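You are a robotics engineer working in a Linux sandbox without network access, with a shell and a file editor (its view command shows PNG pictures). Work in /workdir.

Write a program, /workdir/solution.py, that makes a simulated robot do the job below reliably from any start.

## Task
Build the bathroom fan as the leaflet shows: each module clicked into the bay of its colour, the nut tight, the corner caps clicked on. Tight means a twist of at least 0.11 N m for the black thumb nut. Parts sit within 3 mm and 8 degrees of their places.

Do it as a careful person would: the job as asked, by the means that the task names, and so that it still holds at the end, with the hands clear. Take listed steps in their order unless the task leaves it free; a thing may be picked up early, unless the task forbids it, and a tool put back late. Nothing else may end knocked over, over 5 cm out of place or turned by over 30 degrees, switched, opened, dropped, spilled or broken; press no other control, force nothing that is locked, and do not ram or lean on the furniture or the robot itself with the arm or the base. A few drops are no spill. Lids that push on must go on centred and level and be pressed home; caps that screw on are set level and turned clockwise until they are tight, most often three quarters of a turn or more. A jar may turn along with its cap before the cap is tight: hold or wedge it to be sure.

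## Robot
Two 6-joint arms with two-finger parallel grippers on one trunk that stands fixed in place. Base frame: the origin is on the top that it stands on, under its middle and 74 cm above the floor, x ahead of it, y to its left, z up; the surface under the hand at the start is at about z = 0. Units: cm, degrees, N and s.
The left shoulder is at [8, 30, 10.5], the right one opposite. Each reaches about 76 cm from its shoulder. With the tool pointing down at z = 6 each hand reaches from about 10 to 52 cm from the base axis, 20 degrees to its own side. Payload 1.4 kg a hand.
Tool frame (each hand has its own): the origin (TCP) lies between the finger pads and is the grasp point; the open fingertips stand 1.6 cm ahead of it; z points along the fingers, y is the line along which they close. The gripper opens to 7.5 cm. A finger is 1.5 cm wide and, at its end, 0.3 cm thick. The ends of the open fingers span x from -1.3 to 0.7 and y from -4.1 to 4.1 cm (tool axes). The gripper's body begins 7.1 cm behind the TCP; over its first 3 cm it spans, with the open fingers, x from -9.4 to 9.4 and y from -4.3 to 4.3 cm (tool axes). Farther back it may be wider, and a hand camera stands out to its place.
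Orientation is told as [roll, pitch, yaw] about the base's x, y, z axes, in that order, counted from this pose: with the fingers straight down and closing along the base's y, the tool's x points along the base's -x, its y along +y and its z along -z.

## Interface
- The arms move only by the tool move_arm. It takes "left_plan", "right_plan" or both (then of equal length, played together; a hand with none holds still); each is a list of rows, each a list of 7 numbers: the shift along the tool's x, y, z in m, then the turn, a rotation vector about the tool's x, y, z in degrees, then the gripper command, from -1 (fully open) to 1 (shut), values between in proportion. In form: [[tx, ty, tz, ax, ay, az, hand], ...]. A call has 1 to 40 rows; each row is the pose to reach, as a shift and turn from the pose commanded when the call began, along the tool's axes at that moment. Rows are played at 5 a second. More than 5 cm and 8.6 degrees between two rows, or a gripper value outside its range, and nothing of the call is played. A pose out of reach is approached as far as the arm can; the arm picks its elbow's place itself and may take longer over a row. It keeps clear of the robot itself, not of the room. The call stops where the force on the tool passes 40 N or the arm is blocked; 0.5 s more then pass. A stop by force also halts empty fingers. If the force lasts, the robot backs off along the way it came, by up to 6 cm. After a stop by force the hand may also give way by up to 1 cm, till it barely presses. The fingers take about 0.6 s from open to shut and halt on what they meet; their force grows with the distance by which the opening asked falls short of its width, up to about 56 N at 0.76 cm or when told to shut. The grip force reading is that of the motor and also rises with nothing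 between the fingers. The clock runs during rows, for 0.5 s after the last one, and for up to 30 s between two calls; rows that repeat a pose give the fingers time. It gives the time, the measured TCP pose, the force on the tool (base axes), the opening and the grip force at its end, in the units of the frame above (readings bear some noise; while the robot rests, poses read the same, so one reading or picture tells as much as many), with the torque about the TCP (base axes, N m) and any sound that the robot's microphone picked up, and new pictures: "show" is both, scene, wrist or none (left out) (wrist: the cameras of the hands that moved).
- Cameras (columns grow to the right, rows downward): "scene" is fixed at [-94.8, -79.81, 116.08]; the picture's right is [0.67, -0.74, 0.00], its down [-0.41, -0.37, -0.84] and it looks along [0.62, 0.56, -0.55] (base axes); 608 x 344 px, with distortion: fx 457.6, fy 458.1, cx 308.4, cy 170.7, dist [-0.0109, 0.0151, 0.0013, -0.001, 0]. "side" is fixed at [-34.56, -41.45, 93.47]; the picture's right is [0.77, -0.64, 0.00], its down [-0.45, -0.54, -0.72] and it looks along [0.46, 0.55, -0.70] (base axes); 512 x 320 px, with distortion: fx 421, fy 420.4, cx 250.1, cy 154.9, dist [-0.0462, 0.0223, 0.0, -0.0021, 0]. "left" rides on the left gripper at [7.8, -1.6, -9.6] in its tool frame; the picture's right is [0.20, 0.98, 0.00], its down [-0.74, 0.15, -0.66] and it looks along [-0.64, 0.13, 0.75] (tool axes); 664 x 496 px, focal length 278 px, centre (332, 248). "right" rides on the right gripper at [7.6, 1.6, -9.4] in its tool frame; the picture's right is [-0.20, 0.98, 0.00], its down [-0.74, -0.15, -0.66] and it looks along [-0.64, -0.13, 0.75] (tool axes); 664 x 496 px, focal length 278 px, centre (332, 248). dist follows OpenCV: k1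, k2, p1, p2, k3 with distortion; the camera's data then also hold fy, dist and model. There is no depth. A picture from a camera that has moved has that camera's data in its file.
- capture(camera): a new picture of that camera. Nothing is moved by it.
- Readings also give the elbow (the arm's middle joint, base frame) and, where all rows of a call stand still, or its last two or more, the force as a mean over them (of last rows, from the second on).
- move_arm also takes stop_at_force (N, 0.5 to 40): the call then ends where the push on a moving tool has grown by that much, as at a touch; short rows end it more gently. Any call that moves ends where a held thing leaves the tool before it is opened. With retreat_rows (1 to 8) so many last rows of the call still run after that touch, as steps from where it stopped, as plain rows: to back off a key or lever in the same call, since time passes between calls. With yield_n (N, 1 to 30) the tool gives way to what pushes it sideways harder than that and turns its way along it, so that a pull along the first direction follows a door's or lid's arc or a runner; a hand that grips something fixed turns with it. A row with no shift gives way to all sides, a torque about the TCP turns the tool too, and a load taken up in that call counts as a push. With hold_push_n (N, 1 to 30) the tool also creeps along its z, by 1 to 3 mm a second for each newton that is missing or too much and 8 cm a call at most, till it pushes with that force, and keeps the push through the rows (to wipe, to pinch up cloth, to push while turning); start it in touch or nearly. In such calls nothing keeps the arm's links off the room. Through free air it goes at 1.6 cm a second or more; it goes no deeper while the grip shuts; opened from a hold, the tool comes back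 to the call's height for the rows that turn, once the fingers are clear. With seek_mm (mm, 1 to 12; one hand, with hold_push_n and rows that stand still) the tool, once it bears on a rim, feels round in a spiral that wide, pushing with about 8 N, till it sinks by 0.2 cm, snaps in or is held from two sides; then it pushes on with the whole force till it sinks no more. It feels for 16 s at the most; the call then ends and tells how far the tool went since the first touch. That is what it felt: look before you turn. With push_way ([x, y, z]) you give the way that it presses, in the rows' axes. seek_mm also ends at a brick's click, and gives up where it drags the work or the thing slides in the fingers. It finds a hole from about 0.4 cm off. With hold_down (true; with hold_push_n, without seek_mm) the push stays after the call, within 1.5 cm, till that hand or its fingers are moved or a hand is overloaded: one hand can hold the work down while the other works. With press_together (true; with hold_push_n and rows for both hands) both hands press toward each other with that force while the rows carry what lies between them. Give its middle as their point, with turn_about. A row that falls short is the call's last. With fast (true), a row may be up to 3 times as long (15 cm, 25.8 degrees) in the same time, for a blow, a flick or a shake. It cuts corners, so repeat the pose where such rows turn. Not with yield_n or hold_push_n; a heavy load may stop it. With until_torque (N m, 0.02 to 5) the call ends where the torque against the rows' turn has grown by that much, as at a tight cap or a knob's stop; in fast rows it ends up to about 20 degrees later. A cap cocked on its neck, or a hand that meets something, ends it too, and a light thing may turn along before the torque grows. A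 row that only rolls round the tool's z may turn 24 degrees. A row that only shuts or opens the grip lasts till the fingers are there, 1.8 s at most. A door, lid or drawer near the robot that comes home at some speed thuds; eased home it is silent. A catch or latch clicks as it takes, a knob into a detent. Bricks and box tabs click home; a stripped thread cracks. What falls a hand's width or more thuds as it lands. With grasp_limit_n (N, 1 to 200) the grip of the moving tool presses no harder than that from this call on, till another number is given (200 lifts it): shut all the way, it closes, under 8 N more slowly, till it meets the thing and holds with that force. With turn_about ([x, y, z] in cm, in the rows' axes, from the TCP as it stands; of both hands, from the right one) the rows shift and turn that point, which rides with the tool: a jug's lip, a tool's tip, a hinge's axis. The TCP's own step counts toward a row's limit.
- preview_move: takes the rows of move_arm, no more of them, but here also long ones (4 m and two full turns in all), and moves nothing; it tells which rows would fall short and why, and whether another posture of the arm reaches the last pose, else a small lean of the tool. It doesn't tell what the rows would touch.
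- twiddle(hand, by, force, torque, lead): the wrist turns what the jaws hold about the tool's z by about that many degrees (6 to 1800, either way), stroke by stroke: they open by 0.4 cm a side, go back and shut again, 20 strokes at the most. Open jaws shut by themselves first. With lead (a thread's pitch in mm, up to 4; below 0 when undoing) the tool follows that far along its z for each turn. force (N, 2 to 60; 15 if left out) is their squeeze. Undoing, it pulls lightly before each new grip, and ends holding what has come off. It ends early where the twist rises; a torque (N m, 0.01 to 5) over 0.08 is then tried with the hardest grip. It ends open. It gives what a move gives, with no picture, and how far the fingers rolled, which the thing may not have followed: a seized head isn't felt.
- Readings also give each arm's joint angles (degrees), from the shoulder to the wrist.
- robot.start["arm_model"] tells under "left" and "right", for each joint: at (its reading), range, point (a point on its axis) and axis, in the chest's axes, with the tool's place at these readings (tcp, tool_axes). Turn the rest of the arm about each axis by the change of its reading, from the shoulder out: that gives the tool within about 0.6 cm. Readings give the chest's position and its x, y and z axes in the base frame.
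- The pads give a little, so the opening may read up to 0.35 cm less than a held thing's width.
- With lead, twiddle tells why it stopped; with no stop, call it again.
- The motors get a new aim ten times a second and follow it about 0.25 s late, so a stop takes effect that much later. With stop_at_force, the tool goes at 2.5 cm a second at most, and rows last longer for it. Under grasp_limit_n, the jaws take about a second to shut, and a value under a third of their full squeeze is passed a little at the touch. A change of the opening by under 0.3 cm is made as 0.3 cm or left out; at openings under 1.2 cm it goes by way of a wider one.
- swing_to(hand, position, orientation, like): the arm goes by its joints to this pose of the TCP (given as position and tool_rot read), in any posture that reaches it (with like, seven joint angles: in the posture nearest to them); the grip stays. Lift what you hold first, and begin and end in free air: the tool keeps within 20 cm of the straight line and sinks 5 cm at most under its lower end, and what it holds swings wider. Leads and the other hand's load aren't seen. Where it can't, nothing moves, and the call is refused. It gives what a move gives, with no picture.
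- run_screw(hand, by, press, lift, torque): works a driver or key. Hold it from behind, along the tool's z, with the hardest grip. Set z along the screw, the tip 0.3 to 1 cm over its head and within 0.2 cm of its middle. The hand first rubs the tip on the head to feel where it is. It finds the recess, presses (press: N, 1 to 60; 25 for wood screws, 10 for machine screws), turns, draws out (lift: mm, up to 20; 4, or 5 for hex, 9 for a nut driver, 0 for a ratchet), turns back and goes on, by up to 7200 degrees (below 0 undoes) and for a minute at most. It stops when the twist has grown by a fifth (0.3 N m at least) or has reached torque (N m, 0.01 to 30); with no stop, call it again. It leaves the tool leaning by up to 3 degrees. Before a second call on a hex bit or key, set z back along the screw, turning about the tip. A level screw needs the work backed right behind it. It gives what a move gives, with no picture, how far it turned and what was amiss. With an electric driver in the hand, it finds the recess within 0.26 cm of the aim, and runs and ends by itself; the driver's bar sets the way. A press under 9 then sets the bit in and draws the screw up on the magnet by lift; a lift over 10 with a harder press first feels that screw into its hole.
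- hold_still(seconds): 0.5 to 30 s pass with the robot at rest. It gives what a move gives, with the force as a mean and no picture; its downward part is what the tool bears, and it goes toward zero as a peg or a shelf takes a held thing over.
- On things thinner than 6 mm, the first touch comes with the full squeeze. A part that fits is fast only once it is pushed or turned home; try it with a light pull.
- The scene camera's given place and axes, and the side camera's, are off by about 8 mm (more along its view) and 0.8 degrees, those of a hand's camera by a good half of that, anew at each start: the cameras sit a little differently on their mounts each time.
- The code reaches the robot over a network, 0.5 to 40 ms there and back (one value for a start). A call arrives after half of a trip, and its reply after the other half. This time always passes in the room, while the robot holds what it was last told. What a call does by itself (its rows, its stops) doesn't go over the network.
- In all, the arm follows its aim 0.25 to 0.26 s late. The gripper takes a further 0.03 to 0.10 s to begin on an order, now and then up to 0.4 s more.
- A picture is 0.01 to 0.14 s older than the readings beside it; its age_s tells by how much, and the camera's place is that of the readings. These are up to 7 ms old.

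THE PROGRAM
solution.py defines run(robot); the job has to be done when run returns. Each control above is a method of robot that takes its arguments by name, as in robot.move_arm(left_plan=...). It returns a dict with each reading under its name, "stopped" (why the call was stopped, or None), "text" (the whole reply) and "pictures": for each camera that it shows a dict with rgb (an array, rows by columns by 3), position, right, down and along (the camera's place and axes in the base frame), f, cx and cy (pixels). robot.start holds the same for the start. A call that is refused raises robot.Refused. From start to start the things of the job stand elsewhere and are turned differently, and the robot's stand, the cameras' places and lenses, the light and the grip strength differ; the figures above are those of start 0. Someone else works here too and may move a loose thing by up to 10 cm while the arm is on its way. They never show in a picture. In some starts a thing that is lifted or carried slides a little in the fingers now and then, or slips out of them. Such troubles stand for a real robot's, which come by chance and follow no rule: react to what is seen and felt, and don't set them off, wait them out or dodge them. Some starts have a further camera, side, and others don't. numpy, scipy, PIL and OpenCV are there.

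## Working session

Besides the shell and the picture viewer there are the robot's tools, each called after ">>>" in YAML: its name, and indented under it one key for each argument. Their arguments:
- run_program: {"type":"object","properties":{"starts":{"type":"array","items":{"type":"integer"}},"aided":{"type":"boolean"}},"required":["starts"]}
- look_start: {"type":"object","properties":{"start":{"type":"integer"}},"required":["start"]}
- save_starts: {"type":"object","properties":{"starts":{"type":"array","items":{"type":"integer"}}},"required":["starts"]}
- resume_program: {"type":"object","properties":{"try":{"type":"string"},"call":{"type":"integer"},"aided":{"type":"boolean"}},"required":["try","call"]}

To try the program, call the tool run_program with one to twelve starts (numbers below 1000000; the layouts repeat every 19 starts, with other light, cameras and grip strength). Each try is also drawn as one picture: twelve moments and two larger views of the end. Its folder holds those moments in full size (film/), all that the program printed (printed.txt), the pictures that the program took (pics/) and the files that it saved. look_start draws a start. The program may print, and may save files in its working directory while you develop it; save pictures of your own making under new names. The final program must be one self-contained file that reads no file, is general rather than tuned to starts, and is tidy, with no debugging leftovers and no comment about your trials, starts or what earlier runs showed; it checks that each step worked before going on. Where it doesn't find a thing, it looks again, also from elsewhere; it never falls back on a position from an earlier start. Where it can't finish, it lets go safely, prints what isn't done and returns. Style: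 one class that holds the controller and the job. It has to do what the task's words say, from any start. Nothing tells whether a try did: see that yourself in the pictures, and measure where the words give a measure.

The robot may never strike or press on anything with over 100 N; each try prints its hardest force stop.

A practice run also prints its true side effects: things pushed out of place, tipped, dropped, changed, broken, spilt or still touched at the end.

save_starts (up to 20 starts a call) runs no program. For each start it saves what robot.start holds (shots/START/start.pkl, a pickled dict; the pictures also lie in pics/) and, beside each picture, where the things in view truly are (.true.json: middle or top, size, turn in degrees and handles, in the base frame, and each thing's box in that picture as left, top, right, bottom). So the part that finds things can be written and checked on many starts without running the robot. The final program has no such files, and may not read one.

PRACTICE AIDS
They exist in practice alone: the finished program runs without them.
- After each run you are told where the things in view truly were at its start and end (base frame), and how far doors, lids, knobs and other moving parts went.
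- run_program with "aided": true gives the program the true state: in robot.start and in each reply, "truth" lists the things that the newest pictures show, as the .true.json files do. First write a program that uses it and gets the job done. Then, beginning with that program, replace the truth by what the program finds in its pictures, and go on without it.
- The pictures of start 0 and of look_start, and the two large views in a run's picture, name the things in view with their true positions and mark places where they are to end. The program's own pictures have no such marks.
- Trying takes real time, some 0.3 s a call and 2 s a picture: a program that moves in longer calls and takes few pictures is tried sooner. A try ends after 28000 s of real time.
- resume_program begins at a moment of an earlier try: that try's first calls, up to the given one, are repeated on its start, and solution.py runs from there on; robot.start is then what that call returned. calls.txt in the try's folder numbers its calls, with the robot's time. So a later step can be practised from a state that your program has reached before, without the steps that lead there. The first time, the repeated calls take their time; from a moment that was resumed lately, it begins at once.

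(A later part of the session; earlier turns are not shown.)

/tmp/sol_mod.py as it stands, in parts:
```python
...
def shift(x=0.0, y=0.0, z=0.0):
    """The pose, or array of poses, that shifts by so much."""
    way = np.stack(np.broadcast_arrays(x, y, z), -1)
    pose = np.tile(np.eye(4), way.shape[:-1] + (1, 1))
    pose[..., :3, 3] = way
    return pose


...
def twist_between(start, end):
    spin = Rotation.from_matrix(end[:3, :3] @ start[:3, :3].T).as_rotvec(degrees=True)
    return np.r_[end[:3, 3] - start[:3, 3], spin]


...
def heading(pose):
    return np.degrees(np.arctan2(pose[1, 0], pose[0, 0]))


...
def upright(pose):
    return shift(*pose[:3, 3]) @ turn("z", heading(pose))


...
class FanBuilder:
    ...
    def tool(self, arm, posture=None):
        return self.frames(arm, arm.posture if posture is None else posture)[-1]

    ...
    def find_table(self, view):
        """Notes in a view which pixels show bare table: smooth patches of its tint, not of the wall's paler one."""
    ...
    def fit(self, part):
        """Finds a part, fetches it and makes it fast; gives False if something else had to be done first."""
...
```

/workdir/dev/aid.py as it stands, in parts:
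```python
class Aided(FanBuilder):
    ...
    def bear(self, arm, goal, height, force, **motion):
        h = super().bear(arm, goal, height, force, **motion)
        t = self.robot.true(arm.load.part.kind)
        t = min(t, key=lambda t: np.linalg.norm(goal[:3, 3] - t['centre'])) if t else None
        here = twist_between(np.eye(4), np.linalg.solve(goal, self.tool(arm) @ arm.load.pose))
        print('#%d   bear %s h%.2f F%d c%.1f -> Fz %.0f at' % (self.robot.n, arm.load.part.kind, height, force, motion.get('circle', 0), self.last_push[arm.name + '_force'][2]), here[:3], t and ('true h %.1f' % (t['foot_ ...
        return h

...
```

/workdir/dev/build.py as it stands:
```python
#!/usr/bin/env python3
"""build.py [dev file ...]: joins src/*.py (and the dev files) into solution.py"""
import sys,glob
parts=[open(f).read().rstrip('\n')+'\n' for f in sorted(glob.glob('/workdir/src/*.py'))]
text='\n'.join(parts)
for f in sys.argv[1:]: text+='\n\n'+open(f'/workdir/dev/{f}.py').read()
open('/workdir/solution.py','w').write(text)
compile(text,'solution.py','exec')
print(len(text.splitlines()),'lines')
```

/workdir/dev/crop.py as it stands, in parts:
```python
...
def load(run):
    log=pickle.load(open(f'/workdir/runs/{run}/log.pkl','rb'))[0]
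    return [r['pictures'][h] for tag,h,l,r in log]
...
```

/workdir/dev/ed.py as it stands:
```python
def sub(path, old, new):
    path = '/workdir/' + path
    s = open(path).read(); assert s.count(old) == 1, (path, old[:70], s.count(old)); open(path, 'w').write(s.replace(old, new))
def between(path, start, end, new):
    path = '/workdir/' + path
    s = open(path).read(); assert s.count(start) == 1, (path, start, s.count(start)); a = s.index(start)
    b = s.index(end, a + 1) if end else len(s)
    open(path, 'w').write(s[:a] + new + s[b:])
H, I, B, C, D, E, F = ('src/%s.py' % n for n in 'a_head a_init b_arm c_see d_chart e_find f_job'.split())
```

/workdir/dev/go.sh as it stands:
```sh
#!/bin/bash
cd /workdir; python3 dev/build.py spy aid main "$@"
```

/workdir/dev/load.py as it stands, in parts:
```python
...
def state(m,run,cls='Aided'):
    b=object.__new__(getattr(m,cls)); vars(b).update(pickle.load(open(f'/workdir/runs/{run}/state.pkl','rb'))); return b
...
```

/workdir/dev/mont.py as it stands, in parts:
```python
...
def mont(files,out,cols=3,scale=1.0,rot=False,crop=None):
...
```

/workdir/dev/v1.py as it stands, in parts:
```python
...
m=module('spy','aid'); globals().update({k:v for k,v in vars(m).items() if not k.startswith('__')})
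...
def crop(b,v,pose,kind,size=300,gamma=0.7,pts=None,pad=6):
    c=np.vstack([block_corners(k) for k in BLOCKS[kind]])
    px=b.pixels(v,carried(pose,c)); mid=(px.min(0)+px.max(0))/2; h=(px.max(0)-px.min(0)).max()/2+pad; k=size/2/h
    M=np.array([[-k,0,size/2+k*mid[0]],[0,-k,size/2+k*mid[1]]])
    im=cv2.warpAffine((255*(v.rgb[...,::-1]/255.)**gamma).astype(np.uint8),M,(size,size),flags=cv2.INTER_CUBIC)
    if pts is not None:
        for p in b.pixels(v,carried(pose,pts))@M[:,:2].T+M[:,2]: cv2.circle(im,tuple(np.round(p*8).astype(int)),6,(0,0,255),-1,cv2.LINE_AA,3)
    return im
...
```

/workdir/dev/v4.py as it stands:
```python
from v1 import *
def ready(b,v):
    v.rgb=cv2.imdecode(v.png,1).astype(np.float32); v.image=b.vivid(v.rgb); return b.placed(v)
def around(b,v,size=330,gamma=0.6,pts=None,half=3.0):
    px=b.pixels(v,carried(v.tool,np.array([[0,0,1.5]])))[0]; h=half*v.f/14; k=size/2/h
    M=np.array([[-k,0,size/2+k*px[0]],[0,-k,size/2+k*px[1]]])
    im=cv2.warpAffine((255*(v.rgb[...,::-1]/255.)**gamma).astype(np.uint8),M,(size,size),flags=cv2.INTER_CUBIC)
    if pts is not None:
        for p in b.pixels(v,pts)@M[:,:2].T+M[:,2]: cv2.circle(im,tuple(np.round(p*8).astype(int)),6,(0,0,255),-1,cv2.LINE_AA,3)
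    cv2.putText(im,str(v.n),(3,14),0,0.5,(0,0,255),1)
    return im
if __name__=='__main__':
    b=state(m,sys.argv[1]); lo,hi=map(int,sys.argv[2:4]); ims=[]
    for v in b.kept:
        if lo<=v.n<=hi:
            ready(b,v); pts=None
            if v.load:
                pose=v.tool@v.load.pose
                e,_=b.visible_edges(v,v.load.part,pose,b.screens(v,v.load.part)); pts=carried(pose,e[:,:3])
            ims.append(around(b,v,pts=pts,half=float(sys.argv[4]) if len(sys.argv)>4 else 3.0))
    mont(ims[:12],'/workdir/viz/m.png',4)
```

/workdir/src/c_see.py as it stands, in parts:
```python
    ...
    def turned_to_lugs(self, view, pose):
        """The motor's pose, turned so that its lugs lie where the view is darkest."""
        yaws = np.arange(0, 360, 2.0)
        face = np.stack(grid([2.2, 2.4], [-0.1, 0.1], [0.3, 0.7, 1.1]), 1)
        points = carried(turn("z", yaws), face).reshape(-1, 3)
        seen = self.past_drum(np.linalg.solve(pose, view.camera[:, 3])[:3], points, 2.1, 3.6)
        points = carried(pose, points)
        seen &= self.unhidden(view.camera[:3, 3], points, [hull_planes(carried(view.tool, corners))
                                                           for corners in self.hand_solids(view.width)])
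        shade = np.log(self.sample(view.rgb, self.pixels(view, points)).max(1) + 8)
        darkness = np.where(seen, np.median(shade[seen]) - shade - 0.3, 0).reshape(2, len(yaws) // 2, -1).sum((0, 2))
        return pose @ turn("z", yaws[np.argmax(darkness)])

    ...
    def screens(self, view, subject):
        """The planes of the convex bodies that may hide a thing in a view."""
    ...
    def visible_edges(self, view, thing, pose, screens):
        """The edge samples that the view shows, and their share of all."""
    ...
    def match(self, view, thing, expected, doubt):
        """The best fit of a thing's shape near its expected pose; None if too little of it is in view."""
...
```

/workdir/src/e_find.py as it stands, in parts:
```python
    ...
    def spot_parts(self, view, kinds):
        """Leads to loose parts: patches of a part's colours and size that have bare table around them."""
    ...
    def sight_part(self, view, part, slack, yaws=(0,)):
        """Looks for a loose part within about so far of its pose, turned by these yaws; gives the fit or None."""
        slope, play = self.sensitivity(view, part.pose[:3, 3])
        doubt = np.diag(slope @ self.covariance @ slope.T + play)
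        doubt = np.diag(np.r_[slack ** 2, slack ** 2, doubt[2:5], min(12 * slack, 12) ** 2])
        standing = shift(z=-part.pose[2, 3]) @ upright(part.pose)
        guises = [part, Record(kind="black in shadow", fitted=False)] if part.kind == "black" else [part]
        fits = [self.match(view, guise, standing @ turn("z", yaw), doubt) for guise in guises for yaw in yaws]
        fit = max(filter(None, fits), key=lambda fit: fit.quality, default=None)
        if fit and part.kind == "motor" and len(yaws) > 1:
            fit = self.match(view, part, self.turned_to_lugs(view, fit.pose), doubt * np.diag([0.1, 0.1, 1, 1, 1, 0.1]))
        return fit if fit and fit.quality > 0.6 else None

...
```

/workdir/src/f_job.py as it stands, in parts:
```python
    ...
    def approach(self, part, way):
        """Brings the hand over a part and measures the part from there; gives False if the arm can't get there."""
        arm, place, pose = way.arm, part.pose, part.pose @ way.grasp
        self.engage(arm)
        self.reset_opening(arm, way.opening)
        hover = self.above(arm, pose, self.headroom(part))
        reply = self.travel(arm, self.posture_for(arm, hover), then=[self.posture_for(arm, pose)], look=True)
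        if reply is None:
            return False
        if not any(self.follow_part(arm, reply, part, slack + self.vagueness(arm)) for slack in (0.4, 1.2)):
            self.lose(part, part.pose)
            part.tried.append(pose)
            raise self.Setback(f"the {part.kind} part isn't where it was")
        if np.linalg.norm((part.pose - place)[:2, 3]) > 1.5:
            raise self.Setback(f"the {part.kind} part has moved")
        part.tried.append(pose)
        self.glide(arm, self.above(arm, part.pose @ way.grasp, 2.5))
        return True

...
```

```bash
cd /workdir; grep -v " q0\.[0-5]" runs/041_start141/dev.txt | cut -c1-200 | tail -50
```

```text
#4 survey left [-36.  -8. 105.  54.   4.  50.] cam [20.  8. 24.] miss ['motor']
#6 survey left [ 18.  -1. 103.  82.  16.  38.] cam [25. 29. 22.] miss ['motor']
#6 toppled motor q0.67 n74 off 1.26 -2.05 -0.02 -0.1 -0.0 16.2
#6 toppled motor q0.72 n79 off 1.18 -2.09 -0.03 -0.0 -0.0 -8.8
   FOUND toppled motor q0.72 err [-0.09 -0.67] z -0.03 yaw err 92.0
#6 FOUND as toppled motor [13.17 54.91 -0.03] 111.1642589457161 [([12.8, 55.2, 2.1], 90)]
#9 toppled motor q0.69 n66 off 0.18 -0.23 0.04 -0.0 -0.0 -1.6
#6 ===== pick toppled motor left cost 20.0 tilt 30 w 5.7 t=147 [13.17 54.91] -> ASIDE
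#12 toppled motor q0.77 n74 off 0.09 0.06 0.12 -0.0 -0.0 -0.2
#14 toppled motor q0.64 n56 off -0.02 -0.01 0.03 -0.1 0.0 0.2
#14 toppled motor q0.65 n57 off -0.00 -0.03 0.13 -0.2 0.0 0.3
#18 toppled motor q0.76 n66 off 0.00 0.01 0.01 -0.1 -0.0 -0.0
Traceback (most recent call last):
  File "solution.py", line 2167, in run
    main(b, spy)
    ~~~~^^^^^^^^
  File "solution.py", line 2151, in main
    b.persist(stand, part)
    ~~~~~~~~~^^^^^^^^^^^^^
  File "solution.py", line 1901, in persist
    if step(*arguments):
       ~~~~^^^^^^^^^^^^
  File "solution.py", line 2150, in stand
    b.fetch(part)
    ~~~~~~~^^^^^^
  File "solution.py", line 1694, in fetch
    self.put_aside(way.arm)
    ~~~~~~~~~~~~~~^^^^^^^^^
  File "solution.py", line 1664, in put_aside
    self.bear(arm, poses[k], -0.1, 4)
    ~~~~~~~~~^^^^^^^^^^^^^^^^^^^^^^^^
  File "solution.py", line 2072, in bear
    print('#%d   bear %s h%.2f F%d c%.1f -> Fz %.0f at' % (self.robot.n, arm.load.part.kind, height, force, motion.get('circle', 0), self.last_push[arm.name + '_force'][2]), here[:3], t and ('true h %
                                                                                                                                                                                                        
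AttributeError: 'types.SimpleNamespace' object has no attribute 'seat'
```

```bash
cd /workdir; grep -o "t and ('true h.*" dev/aid.py; sed -i "s/KINDS\[arm.load.part.kind\].seat/KINDS[arm.load.part.kind.split()[-1]].seat/g" dev/aid.py; grep -o "t and ('true h.*" dev/aid.py; python3 dev/build.py spy aid ex10 resume
```

```text
t and ('true h %.1f' % (t['foot_top_z'][0] - KINDS[arm.load.part.kind].seat), t['yaw'], t['tilt']))
t and ('true h %.1f' % (t['foot_top_z'][0] - KINDS[arm.load.part.kind.split()[-1]].seat), t['yaw'], t['tilt']))
2171 lines
```

>>> resume_program:
  try: "040_start141"
  call: 51
  aided: true

```text
start 141: the program ran to its end; ended at 354 s after 104 calls; force stops 0; side effects: none; picture: runs/042_start141/film.png
truly, at the start (base frame, cm): fan motor middle [15.5, 53.2, 3.6], turned 58.0 degrees; grey impeller middle [22.5, 66.1, 1.2], turned -78.0 degrees; fan grille middle [33.5, 46.5, 1.9], turned -90.0 degrees; green timer module middle [42.2, 30.1, 0.9], turned 152.0 degrees; orange terminal block middle [42.7, 16.1, 0.9], turned -64.0 degrees; black capacitor middle [25.3, 8.0, 0.9], turned 14.0 degrees; blue damp sensor middle [35.0, 9.6, 0.9], turned 173.0 degrees; black thumb nut middle [42.0, 10.0, 0.7], turned -92.0 degrees; grey corner cap middle [40.8, -1.5, 0.7], turned -143.0 degrees; grey corner cap middle [45.2, -1.3, 0.7], turned 90.0 degrees; grey corner cap middle [2.4, 13.4, 0.7], turned -78.0 degrees; grey corner cap middle [28.0, -4.1, 0.7], turned 32.0 degrees; fan carton middle [52.0, -27.0, 8.5], turned -99.0 degrees; fan housing middle [26.5, 25.0, 5.9], turned -90.0 degrees; leaflet middle [56.5, 24.6, 13.3], turned -92.0 degrees
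truly, at the end (base frame, cm): fan motor middle [5.6, 56.7, 3.6], turned -142.0 degrees; grey impeller middle [22.5, 66.1, 1.2], turned -78.0 degrees; fan grille middle [33.5, 46.5, 1.9], turned -90.0 degrees; green timer module middle [42.2, 30.1, 0.9], turned 152.0 degrees; orange terminal block middle [42.7, 16.1, 0.9], turned -64.0 degrees; black capacitor middle [25.3, 8.0, 0.9], turned 14.0 degrees; blue damp sensor middle [35.0, 9.6, 0.9], turned 173.0 degrees; black thumb nut middle [42.0, 10.0, 0.7], turned -92.0 degrees; grey corner cap middle [40.8, -1.5, 0.7], turned -143.0 degrees; grey corner cap middle [45.2, -1.3, 0.7], turned 90.0 degrees; grey corner cap middle [2.4, 13.4, 0.7], turned -78.0 degrees; grey corner cap middle [28.0, -4.1, 0.7], turned 32.0 degrees; fan carton middle [52.0, -27.0, 8.5], turned -99.0 degrees; fan housing middle [26.5, 25.0, 5.9], turned -90.0 degrees
<run_path>.FanBuilder.Setback: the motor part isn't where it was
```

```bash
cd /workdir; grep -v " q0\.[0-5]\| off " runs/042_start141/dev.txt | cut -c1-170 | tail -70
```

```text
#4 survey left [-36.  -8. 104.  54.   4.  50.] cam [20.  8. 24.] miss ['motor']
#6 survey left [ 18.  -1. 103.  82.  16.  38.] cam [25. 29. 22.] miss ['motor']
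   FOUND toppled motor q0.73 err [-0.08 -0.67] z -0.03 yaw err 91.4
#6 FOUND as toppled motor [13.19 54.91 -0.03] 110.66005914614439 [([12.8, 55.2, 2.1], 90)]
#6 ===== pick toppled motor left cost 20.0 tilt 30 w 5.7 t=148 [13.19 54.91] -> ASIDE
#20   bear toppled motor h-0.10 F4 c0.0 -> Fz 8 at [ 0.02  0.   -0.02] ('true h -2.0', -117.0, 9)
#26 survey left [-58. -20. 104.  74.   4. -14.] cam [13. 23. 26.] miss ['motor']
   FOUND motor q0.85 err [ 0.03 -0.08] z -0.01 yaw err -1.7
#26 FOUND as motor [15.26  2.47 -0.01] 60.555253827977246 [([15.5, 2.2, 3.6], 0)]
#26 ===== pick motor left cost 4.9 tilt 25 w 5.7 t=191 [15.26  2.47] -> ASIDE
TOPPLED at [ 9.   63.    2.06] shaft [-0.86 -0.31  0.41]
#44 survey left [ 84. -18.  94.  82.  -3. 104.] cam [21. 55. 36.] miss ['motor']
   FOUND toppled motor q0.81 err [0.88 0.47] z -0.03 yaw err 89.9
#44 FOUND as toppled motor [ 6.12 60.95 -0.03] -157.8911715964151 [([4.7, 60.0, 2.1], 90)]
#44 ===== pick toppled motor left cost 28.4 tilt 40 w 5.7 t=228 [ 6.12 60.95] -> ASIDE
#55 SLIDE toppled motor [-0.11 -0.1   0.25 -0.25  4.26 -8.63]
#57   bear toppled motor h-0.10 F4 c0.0 -> Fz 3 at [-0.39 -0.06  0.17] ('true h -2.1', 138.0, 15)
#63 survey left [ 95.  -1.  94.  82.  12. -50.] cam [-4. 47. 28.] miss ['motor']
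   FOUND motor q0.76 err [-0.31  0.13] z 0.04 yaw err 0.2
#63 FOUND as motor [ 6.38 57.51  0.04] -37.60598453649616 [([6.2, 56.9, 3.6], 0)]
#63 ===== pick motor left cost 4.7 tilt 25 w 5.7 t=267 [ 6.38 57.51] -> ASIDE
TOPPLED at [ 6.   57.    2.06] shaft [ 0.79 -0.46  0.41]
#81 survey left [109. -11. 101.  82.  -1. -32.] cam [-2. 40. 26.] miss ['motor']
   FOUND toppled motor q0.75 err [-0.98  0.58] z 0.00 yaw err -90.2
#81 FOUND as toppled motor [ 9.26 54.22  0.  ] -34.0443478612597 [([9.8, 53.2, 2.1], 90)]
#81 ===== pick toppled motor left cost 37.7 tilt 40 w 5.7 t=306 [ 9.26 54.22] -> ASIDE
#94   bear toppled motor h-0.10 F4 c0.0 -> Fz 6 at [-0.08 -0.15  0.17] ('true h -2.0', -141.0, 10)
#101 survey left [107. -37. 109.  82.   5. -16.] cam [ 4. 32. 26.] miss ['motor']
   FOUND motor q0.85 err [-0.21  0.23] z -0.02 yaw err -3.1
#101 FOUND as motor [ 5.88 57.42 -0.02] 34.07892864807512 [([5.6, 56.7, 3.6], 0)]
#101 ===== pick motor left cost 4.6 tilt 25 w 5.7 t=348 [ 5.88 57.42] -> ASIDE
Traceback (most recent call last):
  File "solution.py", line 2167, in run
    main(b, spy)
    ~~~~^^^^^^^^
  File "solution.py", line 2153, in main
    topple(b, arm, yaw)
    ~~~~~~^^^^^^^^^^^^^
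  File "solution.py", line 2114, in topple
    if b.approach(part, way):
       ~~~~~~~~~~^^^^^^^^^^^
  File "solution.py", line 2080, in approach
    ok = super().approach(part, way)
  File "solution.py", line 1582, in approach
    raise self.Setback(f"the {part.kind} part isn't where it was")
<run_path>.FanBuilder.Setback: the motor part isn't where it was
```

```bash
cd /workdir; grep "^#10[1-4] .* off \|^#4[7-9] .* off\|^#5[0-6] .* off\|^#8[4-9] .* off\|^#9[0-4] .* off" runs/042_start141/dev.txt | cut -c1-120; ls runs/042_start141 runs/042_start141/pics | tail -12; grep -h "motor q" runs/0{35,37,38,39,40}*/dev.txt | wc -l
```

```text
#48 toppled motor q0.70 n77 off -0.12 0.19 0.01 0.1 -0.1 -1.0
#51 toppled motor q0.56 n62 off 0.02 -0.07 0.07 -0.1 0.2 1.7
#53 toppled motor q0.61 n59 off -0.03 0.06 0.01 1.0 0.6 -1.9
#53 toppled motor q0.78 n84 off 0.01 0.01 -0.02 -5.0 3.0 3.6
#55 toppled motor q0.54 n51 off 0.02 -0.02 -0.03 0.2 -0.1 -0.1
#55 toppled motor q0.90 n97 off -0.03 -0.11 -0.26 3.6 5.9 6.8
#84 toppled motor q0.73 n80 off -0.11 0.08 0.01 0.1 0.1 -0.3
#87 toppled motor q0.80 n88 off 0.01 -0.00 0.06 0.2 0.2 -0.9
#89 toppled motor q0.75 n74 off 0.02 0.01 -0.02 0.9 0.3 0.9
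#89 toppled motor q0.92 n100 off -0.05 0.10 -0.13 1.5 -6.1 6.0
#92 toppled motor q0.69 n67 off -0.03 0.00 -0.01 -0.3 -0.4 -0.3
#92 toppled motor q0.73 n79 off -0.14 0.02 -0.26 2.0 4.9 3.1
#101 motor q0.84 n92 off -0.11 -1.08 -0.02 0.1 0.0 33.3
#101 motor q0.69 n76 off -0.12 -1.08 -0.02 0.1 0.0 -5.4
#101 motor q0.85 n93 off -0.01 0.00 0.01 0.1 0.1 -5.2
#104 motor q0.55 n60 off 0.01 -0.23 0.00 0.5 0.1 -7.0
#104 motor q0.50 n54 off 0.02 -0.23 -0.02 0.5 -0.0 -21.0
169_left.json
169_left.png
172_left.json
172_left.png
174_left.json
174_left.png
178_left.json
178_left.png
188_left.json
188_left.png
191_left.json
191_left.png
5053
```

```bash
cd /workdir; ls runs/042_start141/pics | grep png | tr '\n' ' '; python3 - <<'EOF'
import glob,re,numpy as np
rows=[]
for d in sorted(glob.glob('/workdir/runs/0[34]*/dev.txt')):
    if d.split('/')[-2][:3] not in ('035','037','038','039','040'): continue
    L=open(d).read().splitlines()
    for i,l in enumerate(L):
        if '===== pick motor' in l:
            pre=[x for x in L[max(0,i-2):i] if ' motor q' in x]
            n=pre[-1].split()[0] if pre else ''
            q0=[x.split()[2][1:] for x in pre if x.split()[0]==n]
            post=[]
            for x in L[i+1:i+60]:
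                if 'pick' in x: break
                if ' motor q' in x: post.append(x.split()[2][2:])
            bear=[x for x in L[i+1:i+200] if 'bear motor' in x]
            rows.append((d.split('/')[-2],q0,post[:5],len(bear)))
for r in rows:
    if r[1] and (float(r[1][0])<0.72 or r[3]>5): print(r)
print(len(rows), np.percentile([float(r[1][0]) for r in rows if r[1]],[5,25,50,75]))
EOF
grep -h -A0 "FOUND motor" runs/0{37,39}*/dev.txt | awk '{print $3,$NF}' | tr '\n' ';'
```

```text
074_left.png 078_left.png 082_left.png 085_left.png 088_left.png 093_left.png 102_left.png 106_left.png 109_left.png 112_left.png 116_left.png 123_left.png 128_left.png 131_left.png 134_left.png 136_left.png 145_left.png 148_left.png 152_left.png 154_left.png 157_left.png 165_left.png 169_left.png 172_left.png 174_left.png 178_left.png 188_left.png 191_left.png ('035_start101', ['0.15', '0.46'], ['.47', '.37', '.44', '.27', '.32'], 3)
('035_start101', ['0.29', '0.38'], ['.71', '.55', '.52', '.84', '.71'], 3)
('035_start101', ['0.64'], ['.74'], 3)
('035_start107', ['0.73'], ['.71', '.71', '.72', '.74', '.73'], 14)
('039_start133', ['0.05', '0.10'], ['.69', '.72', '.79', '.12', '.05'], 4)
('039_start133', ['0.71'], ['.76', '.82', '.69', '.69', '.76'], 4)
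('039_start136', ['0.78'], ['.86', '.80', '.84', '.82', '.88'], 28)
('039_start136', ['0.78'], ['.67', '.74', '.74', '.48', '.78'], 28)
('039_start136', ['0.76'], ['.85', '.84', '.81', '.86', '.86'], 32)
('039_start136', ['0.72'], ['.74', '.77', '.74', '.71', '.72'], 16)
('040_start144', ['0.64'], ['.71', '.63', '.62', '.63', '.63'], 17)
64 [0.64  0.75  0.785 0.84 ]
q0.78 1.8; --;q0.81 -1.0; --;q0.87 0.8; --;q0.87 5.6; --;q0.70 -1.3; --;q0.83 1.1; --;q0.80 1.4; --;q0.85 2.0; --;q0.80 -0.5; --;q0.80 -4.4; --;q0.70 1.7; --;q0.77 0.3; --;q0.75 1.5; --;q0.78 2.5; --;q0.71 -0.5; --;q0.80 1.5; --;q0.72 1.1; --;q0.85 1.2; --;q0.78 6.6; --;q0.76 3.1; --;q0.72 3.6; --;q0.77 4.0; --;q0.82 1.8;
```

```bash
cd /workdir/dev; cat > v21.py <<'EOF'
"""v21.py RUN:n ...: motor overlays at its believed pose in these views"""
from v4 import *
import io,contextlib
ims=[]
for a in sys.argv[1:]:
    run,ns=a.split(':'); ns=list(map(int,ns.split(',')))
    b=state(m,run); kept=[v for v in b.kept if v.n in ns]; b.kept=None
    for p in b.parts: p.pose,p.fitted=None,False
    for v in kept:
        v=ready(b,Record(**vars(v))); b.find_table(v)
        if v.load: lead=v.load.part; pose=v.tool@v.load.pose
        else:
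            leads=b.spot_parts(v,['motor'])
            lead=leads[0] if leads else Record(kind='motor',pose=shift(*(v.tool@[0,0,6,1])[:2]),fitted=False)
            buf=io.StringIO()
            with contextlib.redirect_stdout(buf): fit=b.sight_part(v,lead,0.9,[0,90])
            print(run,v.n,[l.split()[2] for l in buf.getvalue().splitlines()],fit and round(heading(fit.pose)))
            pose=fit.pose if fit else lead.pose
        e,_=b.visible_edges(v,lead,pose,b.screens(v,lead)); im=crop(b,v,pose,'motor',size=440,pad=4,pts=e[:,:3]); cv2.putText(im,str(v.n),(3,14),0,0.5,(0,0,255),1); ims.append(im)
    del b
mont(ims,'/workdir/viz/m.png',3)
EOF
grep -n "motor\|Setback" ../runs/040_start144/dev.txt | awk -F: '$1>0' | grep -v "q0\.[0-3]" | head -30 | cut -c1-110
```

```text
5:#10 survey left [-8. -6. 82. 82. -0.  7.] cam [21. 25. 31.] miss ['motor', 'impeller', 'nut', 'blue', 'black
8:#12 survey left [-9.  9. 65. 79. -1. -8.] cam [28. 27. 31.] miss ['motor', 'impeller', 'nut', 'blue', 'black
10:#14 survey left [ -6.   1.  79.  68. -18. -17.] cam [28. 27. 28.] miss ['motor', 'impeller', 'nut', 'blue',
12:#16 survey left [-11.   1.  79.  68. -12. -29.] cam [29. 29. 28.] miss ['motor', 'impeller', 'nut', 'blue',
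43:#16 motor q0.44 n48 off 1.91 2.38 -0.13 -0.0 -0.0 14.8
44:#16 motor q0.46 n57 off 0.72 0.43 0.18 -0.1 0.1 1.8
45:#16 motor q0.71 n29 off -1.74 0.33 -0.04 0.0 -0.0 -0.8
46:#16 motor q0.83 n44 off -1.69 0.26 -0.09 -0.1 0.0 -30.7
47:#16 motor q0.81 n43 off 0.02 -0.01 -0.03 -0.1 0.0 -4.0
64:#18 survey left [-71.   3.  88.  72.  21. -66.] cam [27. 12. 31.] miss ['motor', 'nut', 'blue', 'black', 'o
101:#22 survey left [-17.   5. 107.  73. -24.  86.] cam [30.  8. 25.] miss ['motor', 'nut', 'blue', 'black', '
130:#24 survey left [-43.  41.  43.  82.  -1.  45.] cam [27. -3. 23.] miss ['motor', 'blue', 'black', 'orange'
139:#24 motor q0.72 n58 off -0.71 -1.79 -0.07 0.2 -0.1 11.8
140:#24 motor q0.88 n57 off -0.71 -1.79 -0.07 0.1 -0.1 -2.0
141:#24 motor q0.72 n58 off 0.01 0.01 -0.01 0.1 -0.1 -4.2
249:#48 motor q0.64 n70 off 0.08 0.22 0.01 0.1 -0.2 -2.4
250:#44 ===== pick motor left cost 3.0 tilt 10 w 5.7 t=106 [44.3  19.23] -> [34.88  3.61  1.8 ]
251:#51 motor q0.71 n78 off -0.17 -0.13 -0.01 0.1 -0.0 7.6
252:#52 motor q0.63 n69 off 0.04 -0.02 -0.00 0.1 0.1 0.2
253:#54 motor q0.62 n63 off -0.01 -0.03 -0.02 0.3 0.3 -0.1
254:#54 motor q0.63 n64 off 0.03 -0.02 -0.07 0.4 0.4 -1.5
255:#56 motor q0.63 n64 off -0.00 0.01 -0.00 -0.0 0.0 0.1
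256:#56 motor q0.67 n70 off 0.06 0.01 -0.06 0.1 -0.1 2.1
257:#57 motor q0.62 n63 off 0.00 -0.00 0.00 0.0 0.0 -0.0
258:#57 motor q0.63 n64 off -0.01 0.03 0.04 0.4 -0.2 -1.0
260:#58 motor q0.62 n63 off 0.01 -0.01 0.01 -0.1 -0.2 -0.0
261:#58 motor q0.64 n65 off 0.00 -0.04 0.01 -0.8 -0.0 13.5
263:#59   bear motor h1.35 F2 c0.0 -> Fz 3 at [ 0.1  -0.04  1.58] None
264:#60   bear motor h1.50 F3 c0.2 -> Fz 4 at [0.11 0.02 1.57] None
265:#61   bear motor h1.50 F3 c0.5 -> Fz 1 at [0.08 0.01 1.56] None
```

```bash
cd /workdir/dev; python3 v21.py 040_start144:24,48,51,52,54,57
```

```text
040_start144 24 ['q0.29', 'q0.35', 'q0.36'] None
040_start144 48 ['q0.30', 'q0.31', 'q0.32'] None
040_start144 51 ['q0.24', 'q0.25', 'q0.22'] None
040_start144 52 ['q0.29', 'q0.26', 'q0.29'] None
```

View /workdir/viz/m.png

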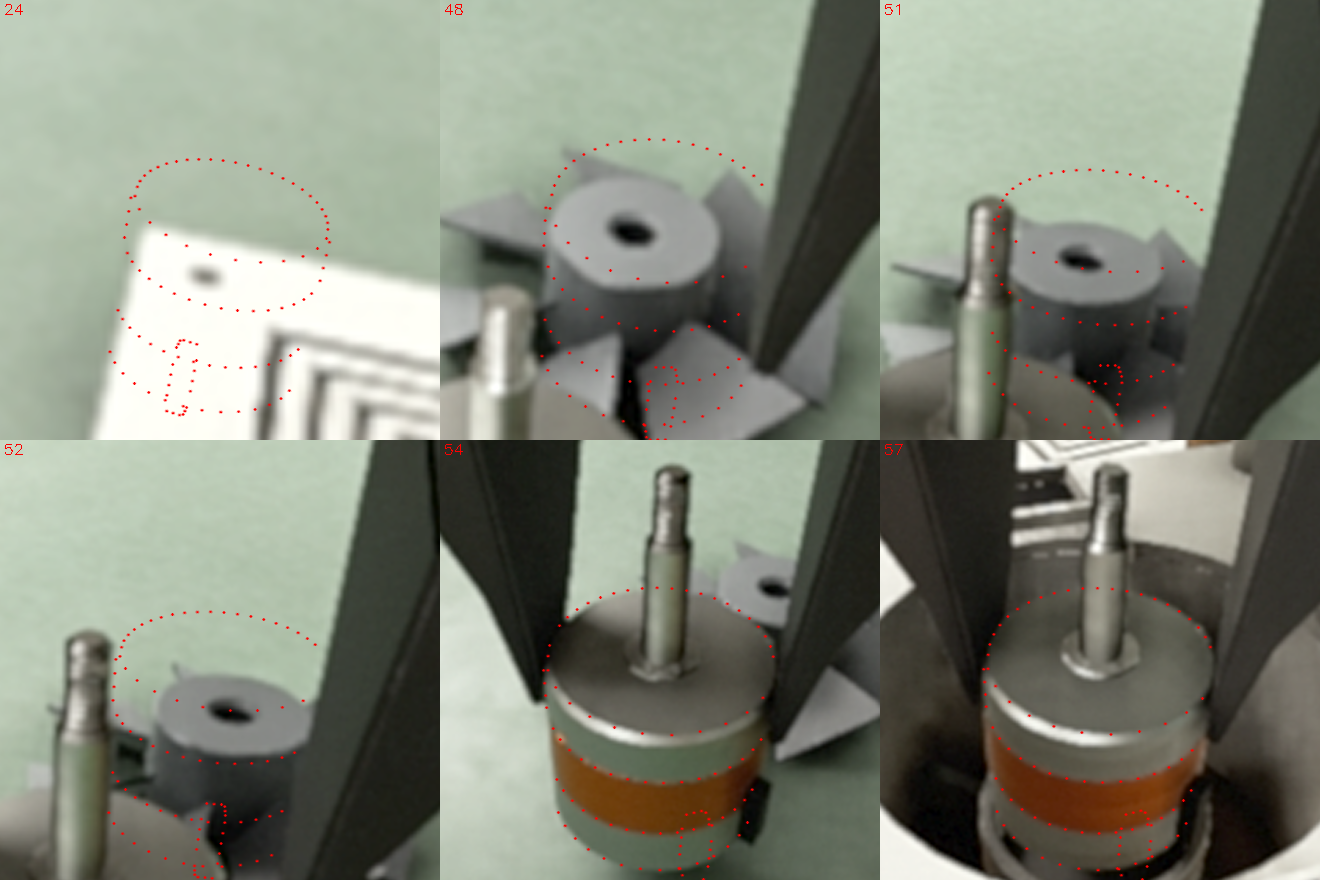

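```bash
cd /workdir/dev; python3 - <<'EOF'
from ed import *
sub(C,"yaws = np.arange(0, 360, 2.0)","yaws = np.arange(-90, 270, 2.0)")
EOF
./go.sh job; cat > st11.py <<'EOF'
from v4 import *
import io,contextlib,glob,re
for d in sorted(glob.glob('/workdir/runs/0[34]*/dev.txt')):
    run=d.split('/')[-2]
    if run[:3] not in ('035','037','038','039','040'): continue
    L=open(d).read().splitlines()
    b=state(m,run); kept=b.kept; b.kept=None
    for p in b.parts: p.pose,p.fitted=None,False
    k=next(i for i,v in enumerate(kept) if v.load)
    n0=[int(l.split()[0][1:]) for l in L if '===== pick motor' in l and int(l.split()[0][1:])<kept[k].n][-1]
    held=ready(b,kept[k]); pose=held.tool@held.load.pose; rest=shift(z=-pose[2,3])@upright(pose); out=[]
    for v in [v for v in kept if n0<v.n<=held.n]:
        ready(b,v); lead=v.load.part if v.load else Record(kind='motor',pose=rest,fitted=False)
        with contextlib.redirect_stdout(io.StringIO()):
            D=np.diag([.4,.4,.1,.3,.3,5])**2
            fit=b.match(v,lead,pose if v.load else rest,D)
            if not fit: out.append('none'); continue
            t=b.turned_to_lugs(v,fit.pose); f2=b.match(v,lead,t,D*np.diag([.1,.1,1,1,1,.3]))
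        out.append('%s%.2f>%.2f %4.0f'%('H' if v.load else '',fit.quality,f2.quality,(heading(f2.pose)-heading(rest)+90)%180-90))
    print(run[:3],run[9:],' | '.join(out),flush=True); del b,kept
EOF
time python3 st11.py
```

```text
2123 lines
035 101 0.76>0.75    1 | 0.82>0.82    0 | 0.80>0.79    0 | 0.81>0.80    0 | H0.83>0.83    0
035 102 0.78>0.77   -2 | 0.81>0.80   -1 | 0.82>0.82  -10 | H0.83>0.82   -1
035 103 0.78>0.76    0 | 0.82>0.80    0 | H0.81>0.81    0
035 104 0.83>0.85    0 | 0.84>0.82   -0 | 0.77>0.77    0 | 0.81>0.82    0 | H0.84>0.84    0
035 105 0.72>0.74   -0 | 0.79>0.79   -5 | H0.85>0.81    1
035 106 0.90>0.89    0 | 0.88>0.86   -0 | H0.89>0.90   -0
035 107 0.75>0.83   63 | 0.71>0.71   59 | H0.69>0.85   63
035 108 0.85>0.84    1 | 0.79>0.83    0 | H0.80>0.83   -1
035 109 0.85>0.86    1 | 0.91>0.90    0 | H0.91>0.91   -1
035 110 0.87>0.85    2 | 0.89>0.91    0 | H0.91>0.92   -0
035 111 0.72>0.74    0 | 0.80>0.80    0 | H0.84>0.82    1
035 113 0.78>0.82   -1 | 0.81>0.82    0 | H0.82>0.83    0
037 101 0.72>0.72    0 | 0.81>0.81   -0 | 0.82>0.80   -0 | H0.80>0.80   -0
037 104 0.80>0.80    1 | 0.82>0.82   -0 | 0.81>0.84    0 | H0.89>0.89    1
037 106 0.81>0.80    0 | 0.79>0.76   -0 | H0.83>0.84    1
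037 107 0.80>0.82    5 | 0.83>0.84    0 | 0.85>0.85    1 | H0.94>0.93   -0
037 108 0.75>0.75    1 | 0.85>0.86    0 | H0.82>0.82   -0
037 113 0.85>0.85   -0 | 0.82>0.83    0 | H0.89>0.89   -0
038 114 0.80>0.83    1 | 0.84>0.83    0 | H0.85>0.85    0
038 115 0.88>0.88    0 | 0.85>0.84    0 | H0.86>0.86    0
038 116 0.78>0.78    1 | 0.81>0.83   -0 | H0.81>0.81   -0
038 117 0.81>0.82   -0 | 0.81>0.81   -0 | H0.85>0.84   -0
038 118 0.88>0.88    1 | 0.90>0.86   -0 | 0.86>0.85    0 | H0.88>0.84    0
038 119 0.87>0.86    0 | 0.83>0.82    0 | 0.83>0.83    0 | H0.83>0.85   -0
038 120 0.72>0.71   -0 | 0.77>0.75    0 | 0.73>0.74    0 | 0.80>0.81    0 | H0.75>0.75    0
038 121 0.79>0.81   -0 | 0.86>0.86   -0 | 0.84>0.87    0 | H0.83>0.84   -1
038 122 0.75>0.75    0 | 0.81>0.83    0 | H0.76>0.78    0
038 123 0.80>0.80    1 | 0.81>0.81    0 | 0.83>0.83    0 | H0.84>0.84    0
038 124 0.74>0.72    1 | 0.83>0.84   -0 | H0.86>0.86   -1
038 125 0.78>0.78   -0 | 0.79>0.79   -0 | H0.83>0.83    0
039 125 0.83>0.83   -0 | 0.80>0.80   -0 | H0.84>0.84    0
039 126 0.87>0.86   -1 | 0.82>0.84   -0 | H0.91>0.91   -0
039 127 0.84>0.83   -0 | 0.84>0.83    0 | H0.89>0.88    0
039 128 0.80>0.81   -0 | 0.85>0.86    0 | H0.85>0.89    0
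039 129 0.85>0.86    1 | 0.86>0.83    0 | H0.80>0.76    1
039 130 0.75>0.75    0 | 0.81>0.81    0 | 0.77>0.77    0 | H0.83>0.83    0
039 131 0.85>0.83    1 | 0.85>0.86    0 | H0.86>0.85    1
039 132 0.75>0.73    1 | 0.71>0.73   -0 | H0.75>0.75    1
039 133 0.71>0.73    1 | 0.76>0.74    0 | 0.82>0.81    0 | H0.69>0.69    0
039 134 0.84>0.86   -1 | 0.82>0.80   -1 | 0.85>0.84   -2 | H0.86>0.86    0
039 135 0.85>0.85    0 | 0.89>0.89    0 | H0.84>0.85    0
039 136 0.79>0.78    0 | 0.85>0.86    0 | H0.83>0.83   -0
040 131 0.85>0.85    1 | 0.85>0.85    0 | H0.88>0.86    1
040 135 0.83>0.84    1 | 0.85>0.85    0 | H0.85>0.84    0
040 136 0.82>0.83   -0 | 0.77>0.77    0 | H0.84>0.85   -1
040 137 0.79>0.80    0 | 0.78>0.76    0 | H0.83>0.83   -0
040 138 0.79>0.80   -0 | 0.83>0.84    0 | H0.84>0.83    0
040 139 0.36>0.39   90 | 0.82>0.82   -0 | 0.86>0.85    0 | 0.84>0.85    0 | H0.85>0.85   -0
040 140 0.78>0.79    0 | 0.85>0.84   -1 | 0.81>0.81   -0 | 0.83>0.83   -0 | H0.80>0.82   -0
040 141 0.85>0.85   -0 | 0.84>0.85    0 | H0.83>0.83   -0
040 142 0.79>0.79    0 | 0.86>0.86    2 | 0.85>0.86    0 | 0.85>0.87    0 | H0.82>0.83    0
040 143 0.80>0.80    0 | 0.84>0.85    0 | H0.86>0.86   -0
040 144 0.62>0.69   37 | 0.71>0.80   37 | 0.64>0.75   37 | H0.62>0.77   38
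040 145 0.83>0.85    5 | 0.83>0.83   -0 | H0.87>0.88   -0
real	0m35.340s
user	0m31.253s
sys	0m3.478s
```

```bash
cd /workdir/dev; python3 - <<'EOF'
from ed import *
sub(E,'if fit and part.kind == "motor" and len(yaws) > 1:','if fit and part.kind == "motor":')
sub(F,'''        if np.linalg.norm((part.pose - place)[:2, 3]) > 1.5:
''','''        if np.any(np.abs(twist_between(place, part.pose)) > [1.3, 1.3, 9, 9, 9, 20]):
''')
import cv2,numpy as np
ims=[cv2.imread(f'/workdir/runs/042_start141/pics/{n}_left.png')[::-1,::-1] for n in (191,128)]
cv2.imwrite('/workdir/viz/m.png',np.hstack(ims))
EOF
```

```text
(no output)
```

View /workdir/viz/m.png

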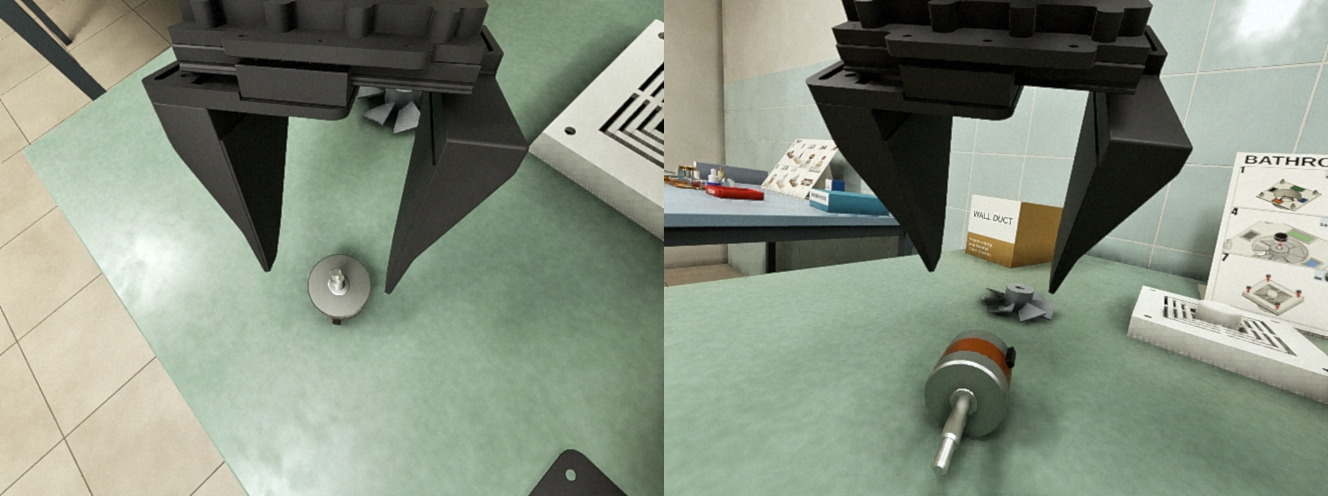

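```bash
cd /workdir; dev/go.sh job
```

```text
2123 lines
```

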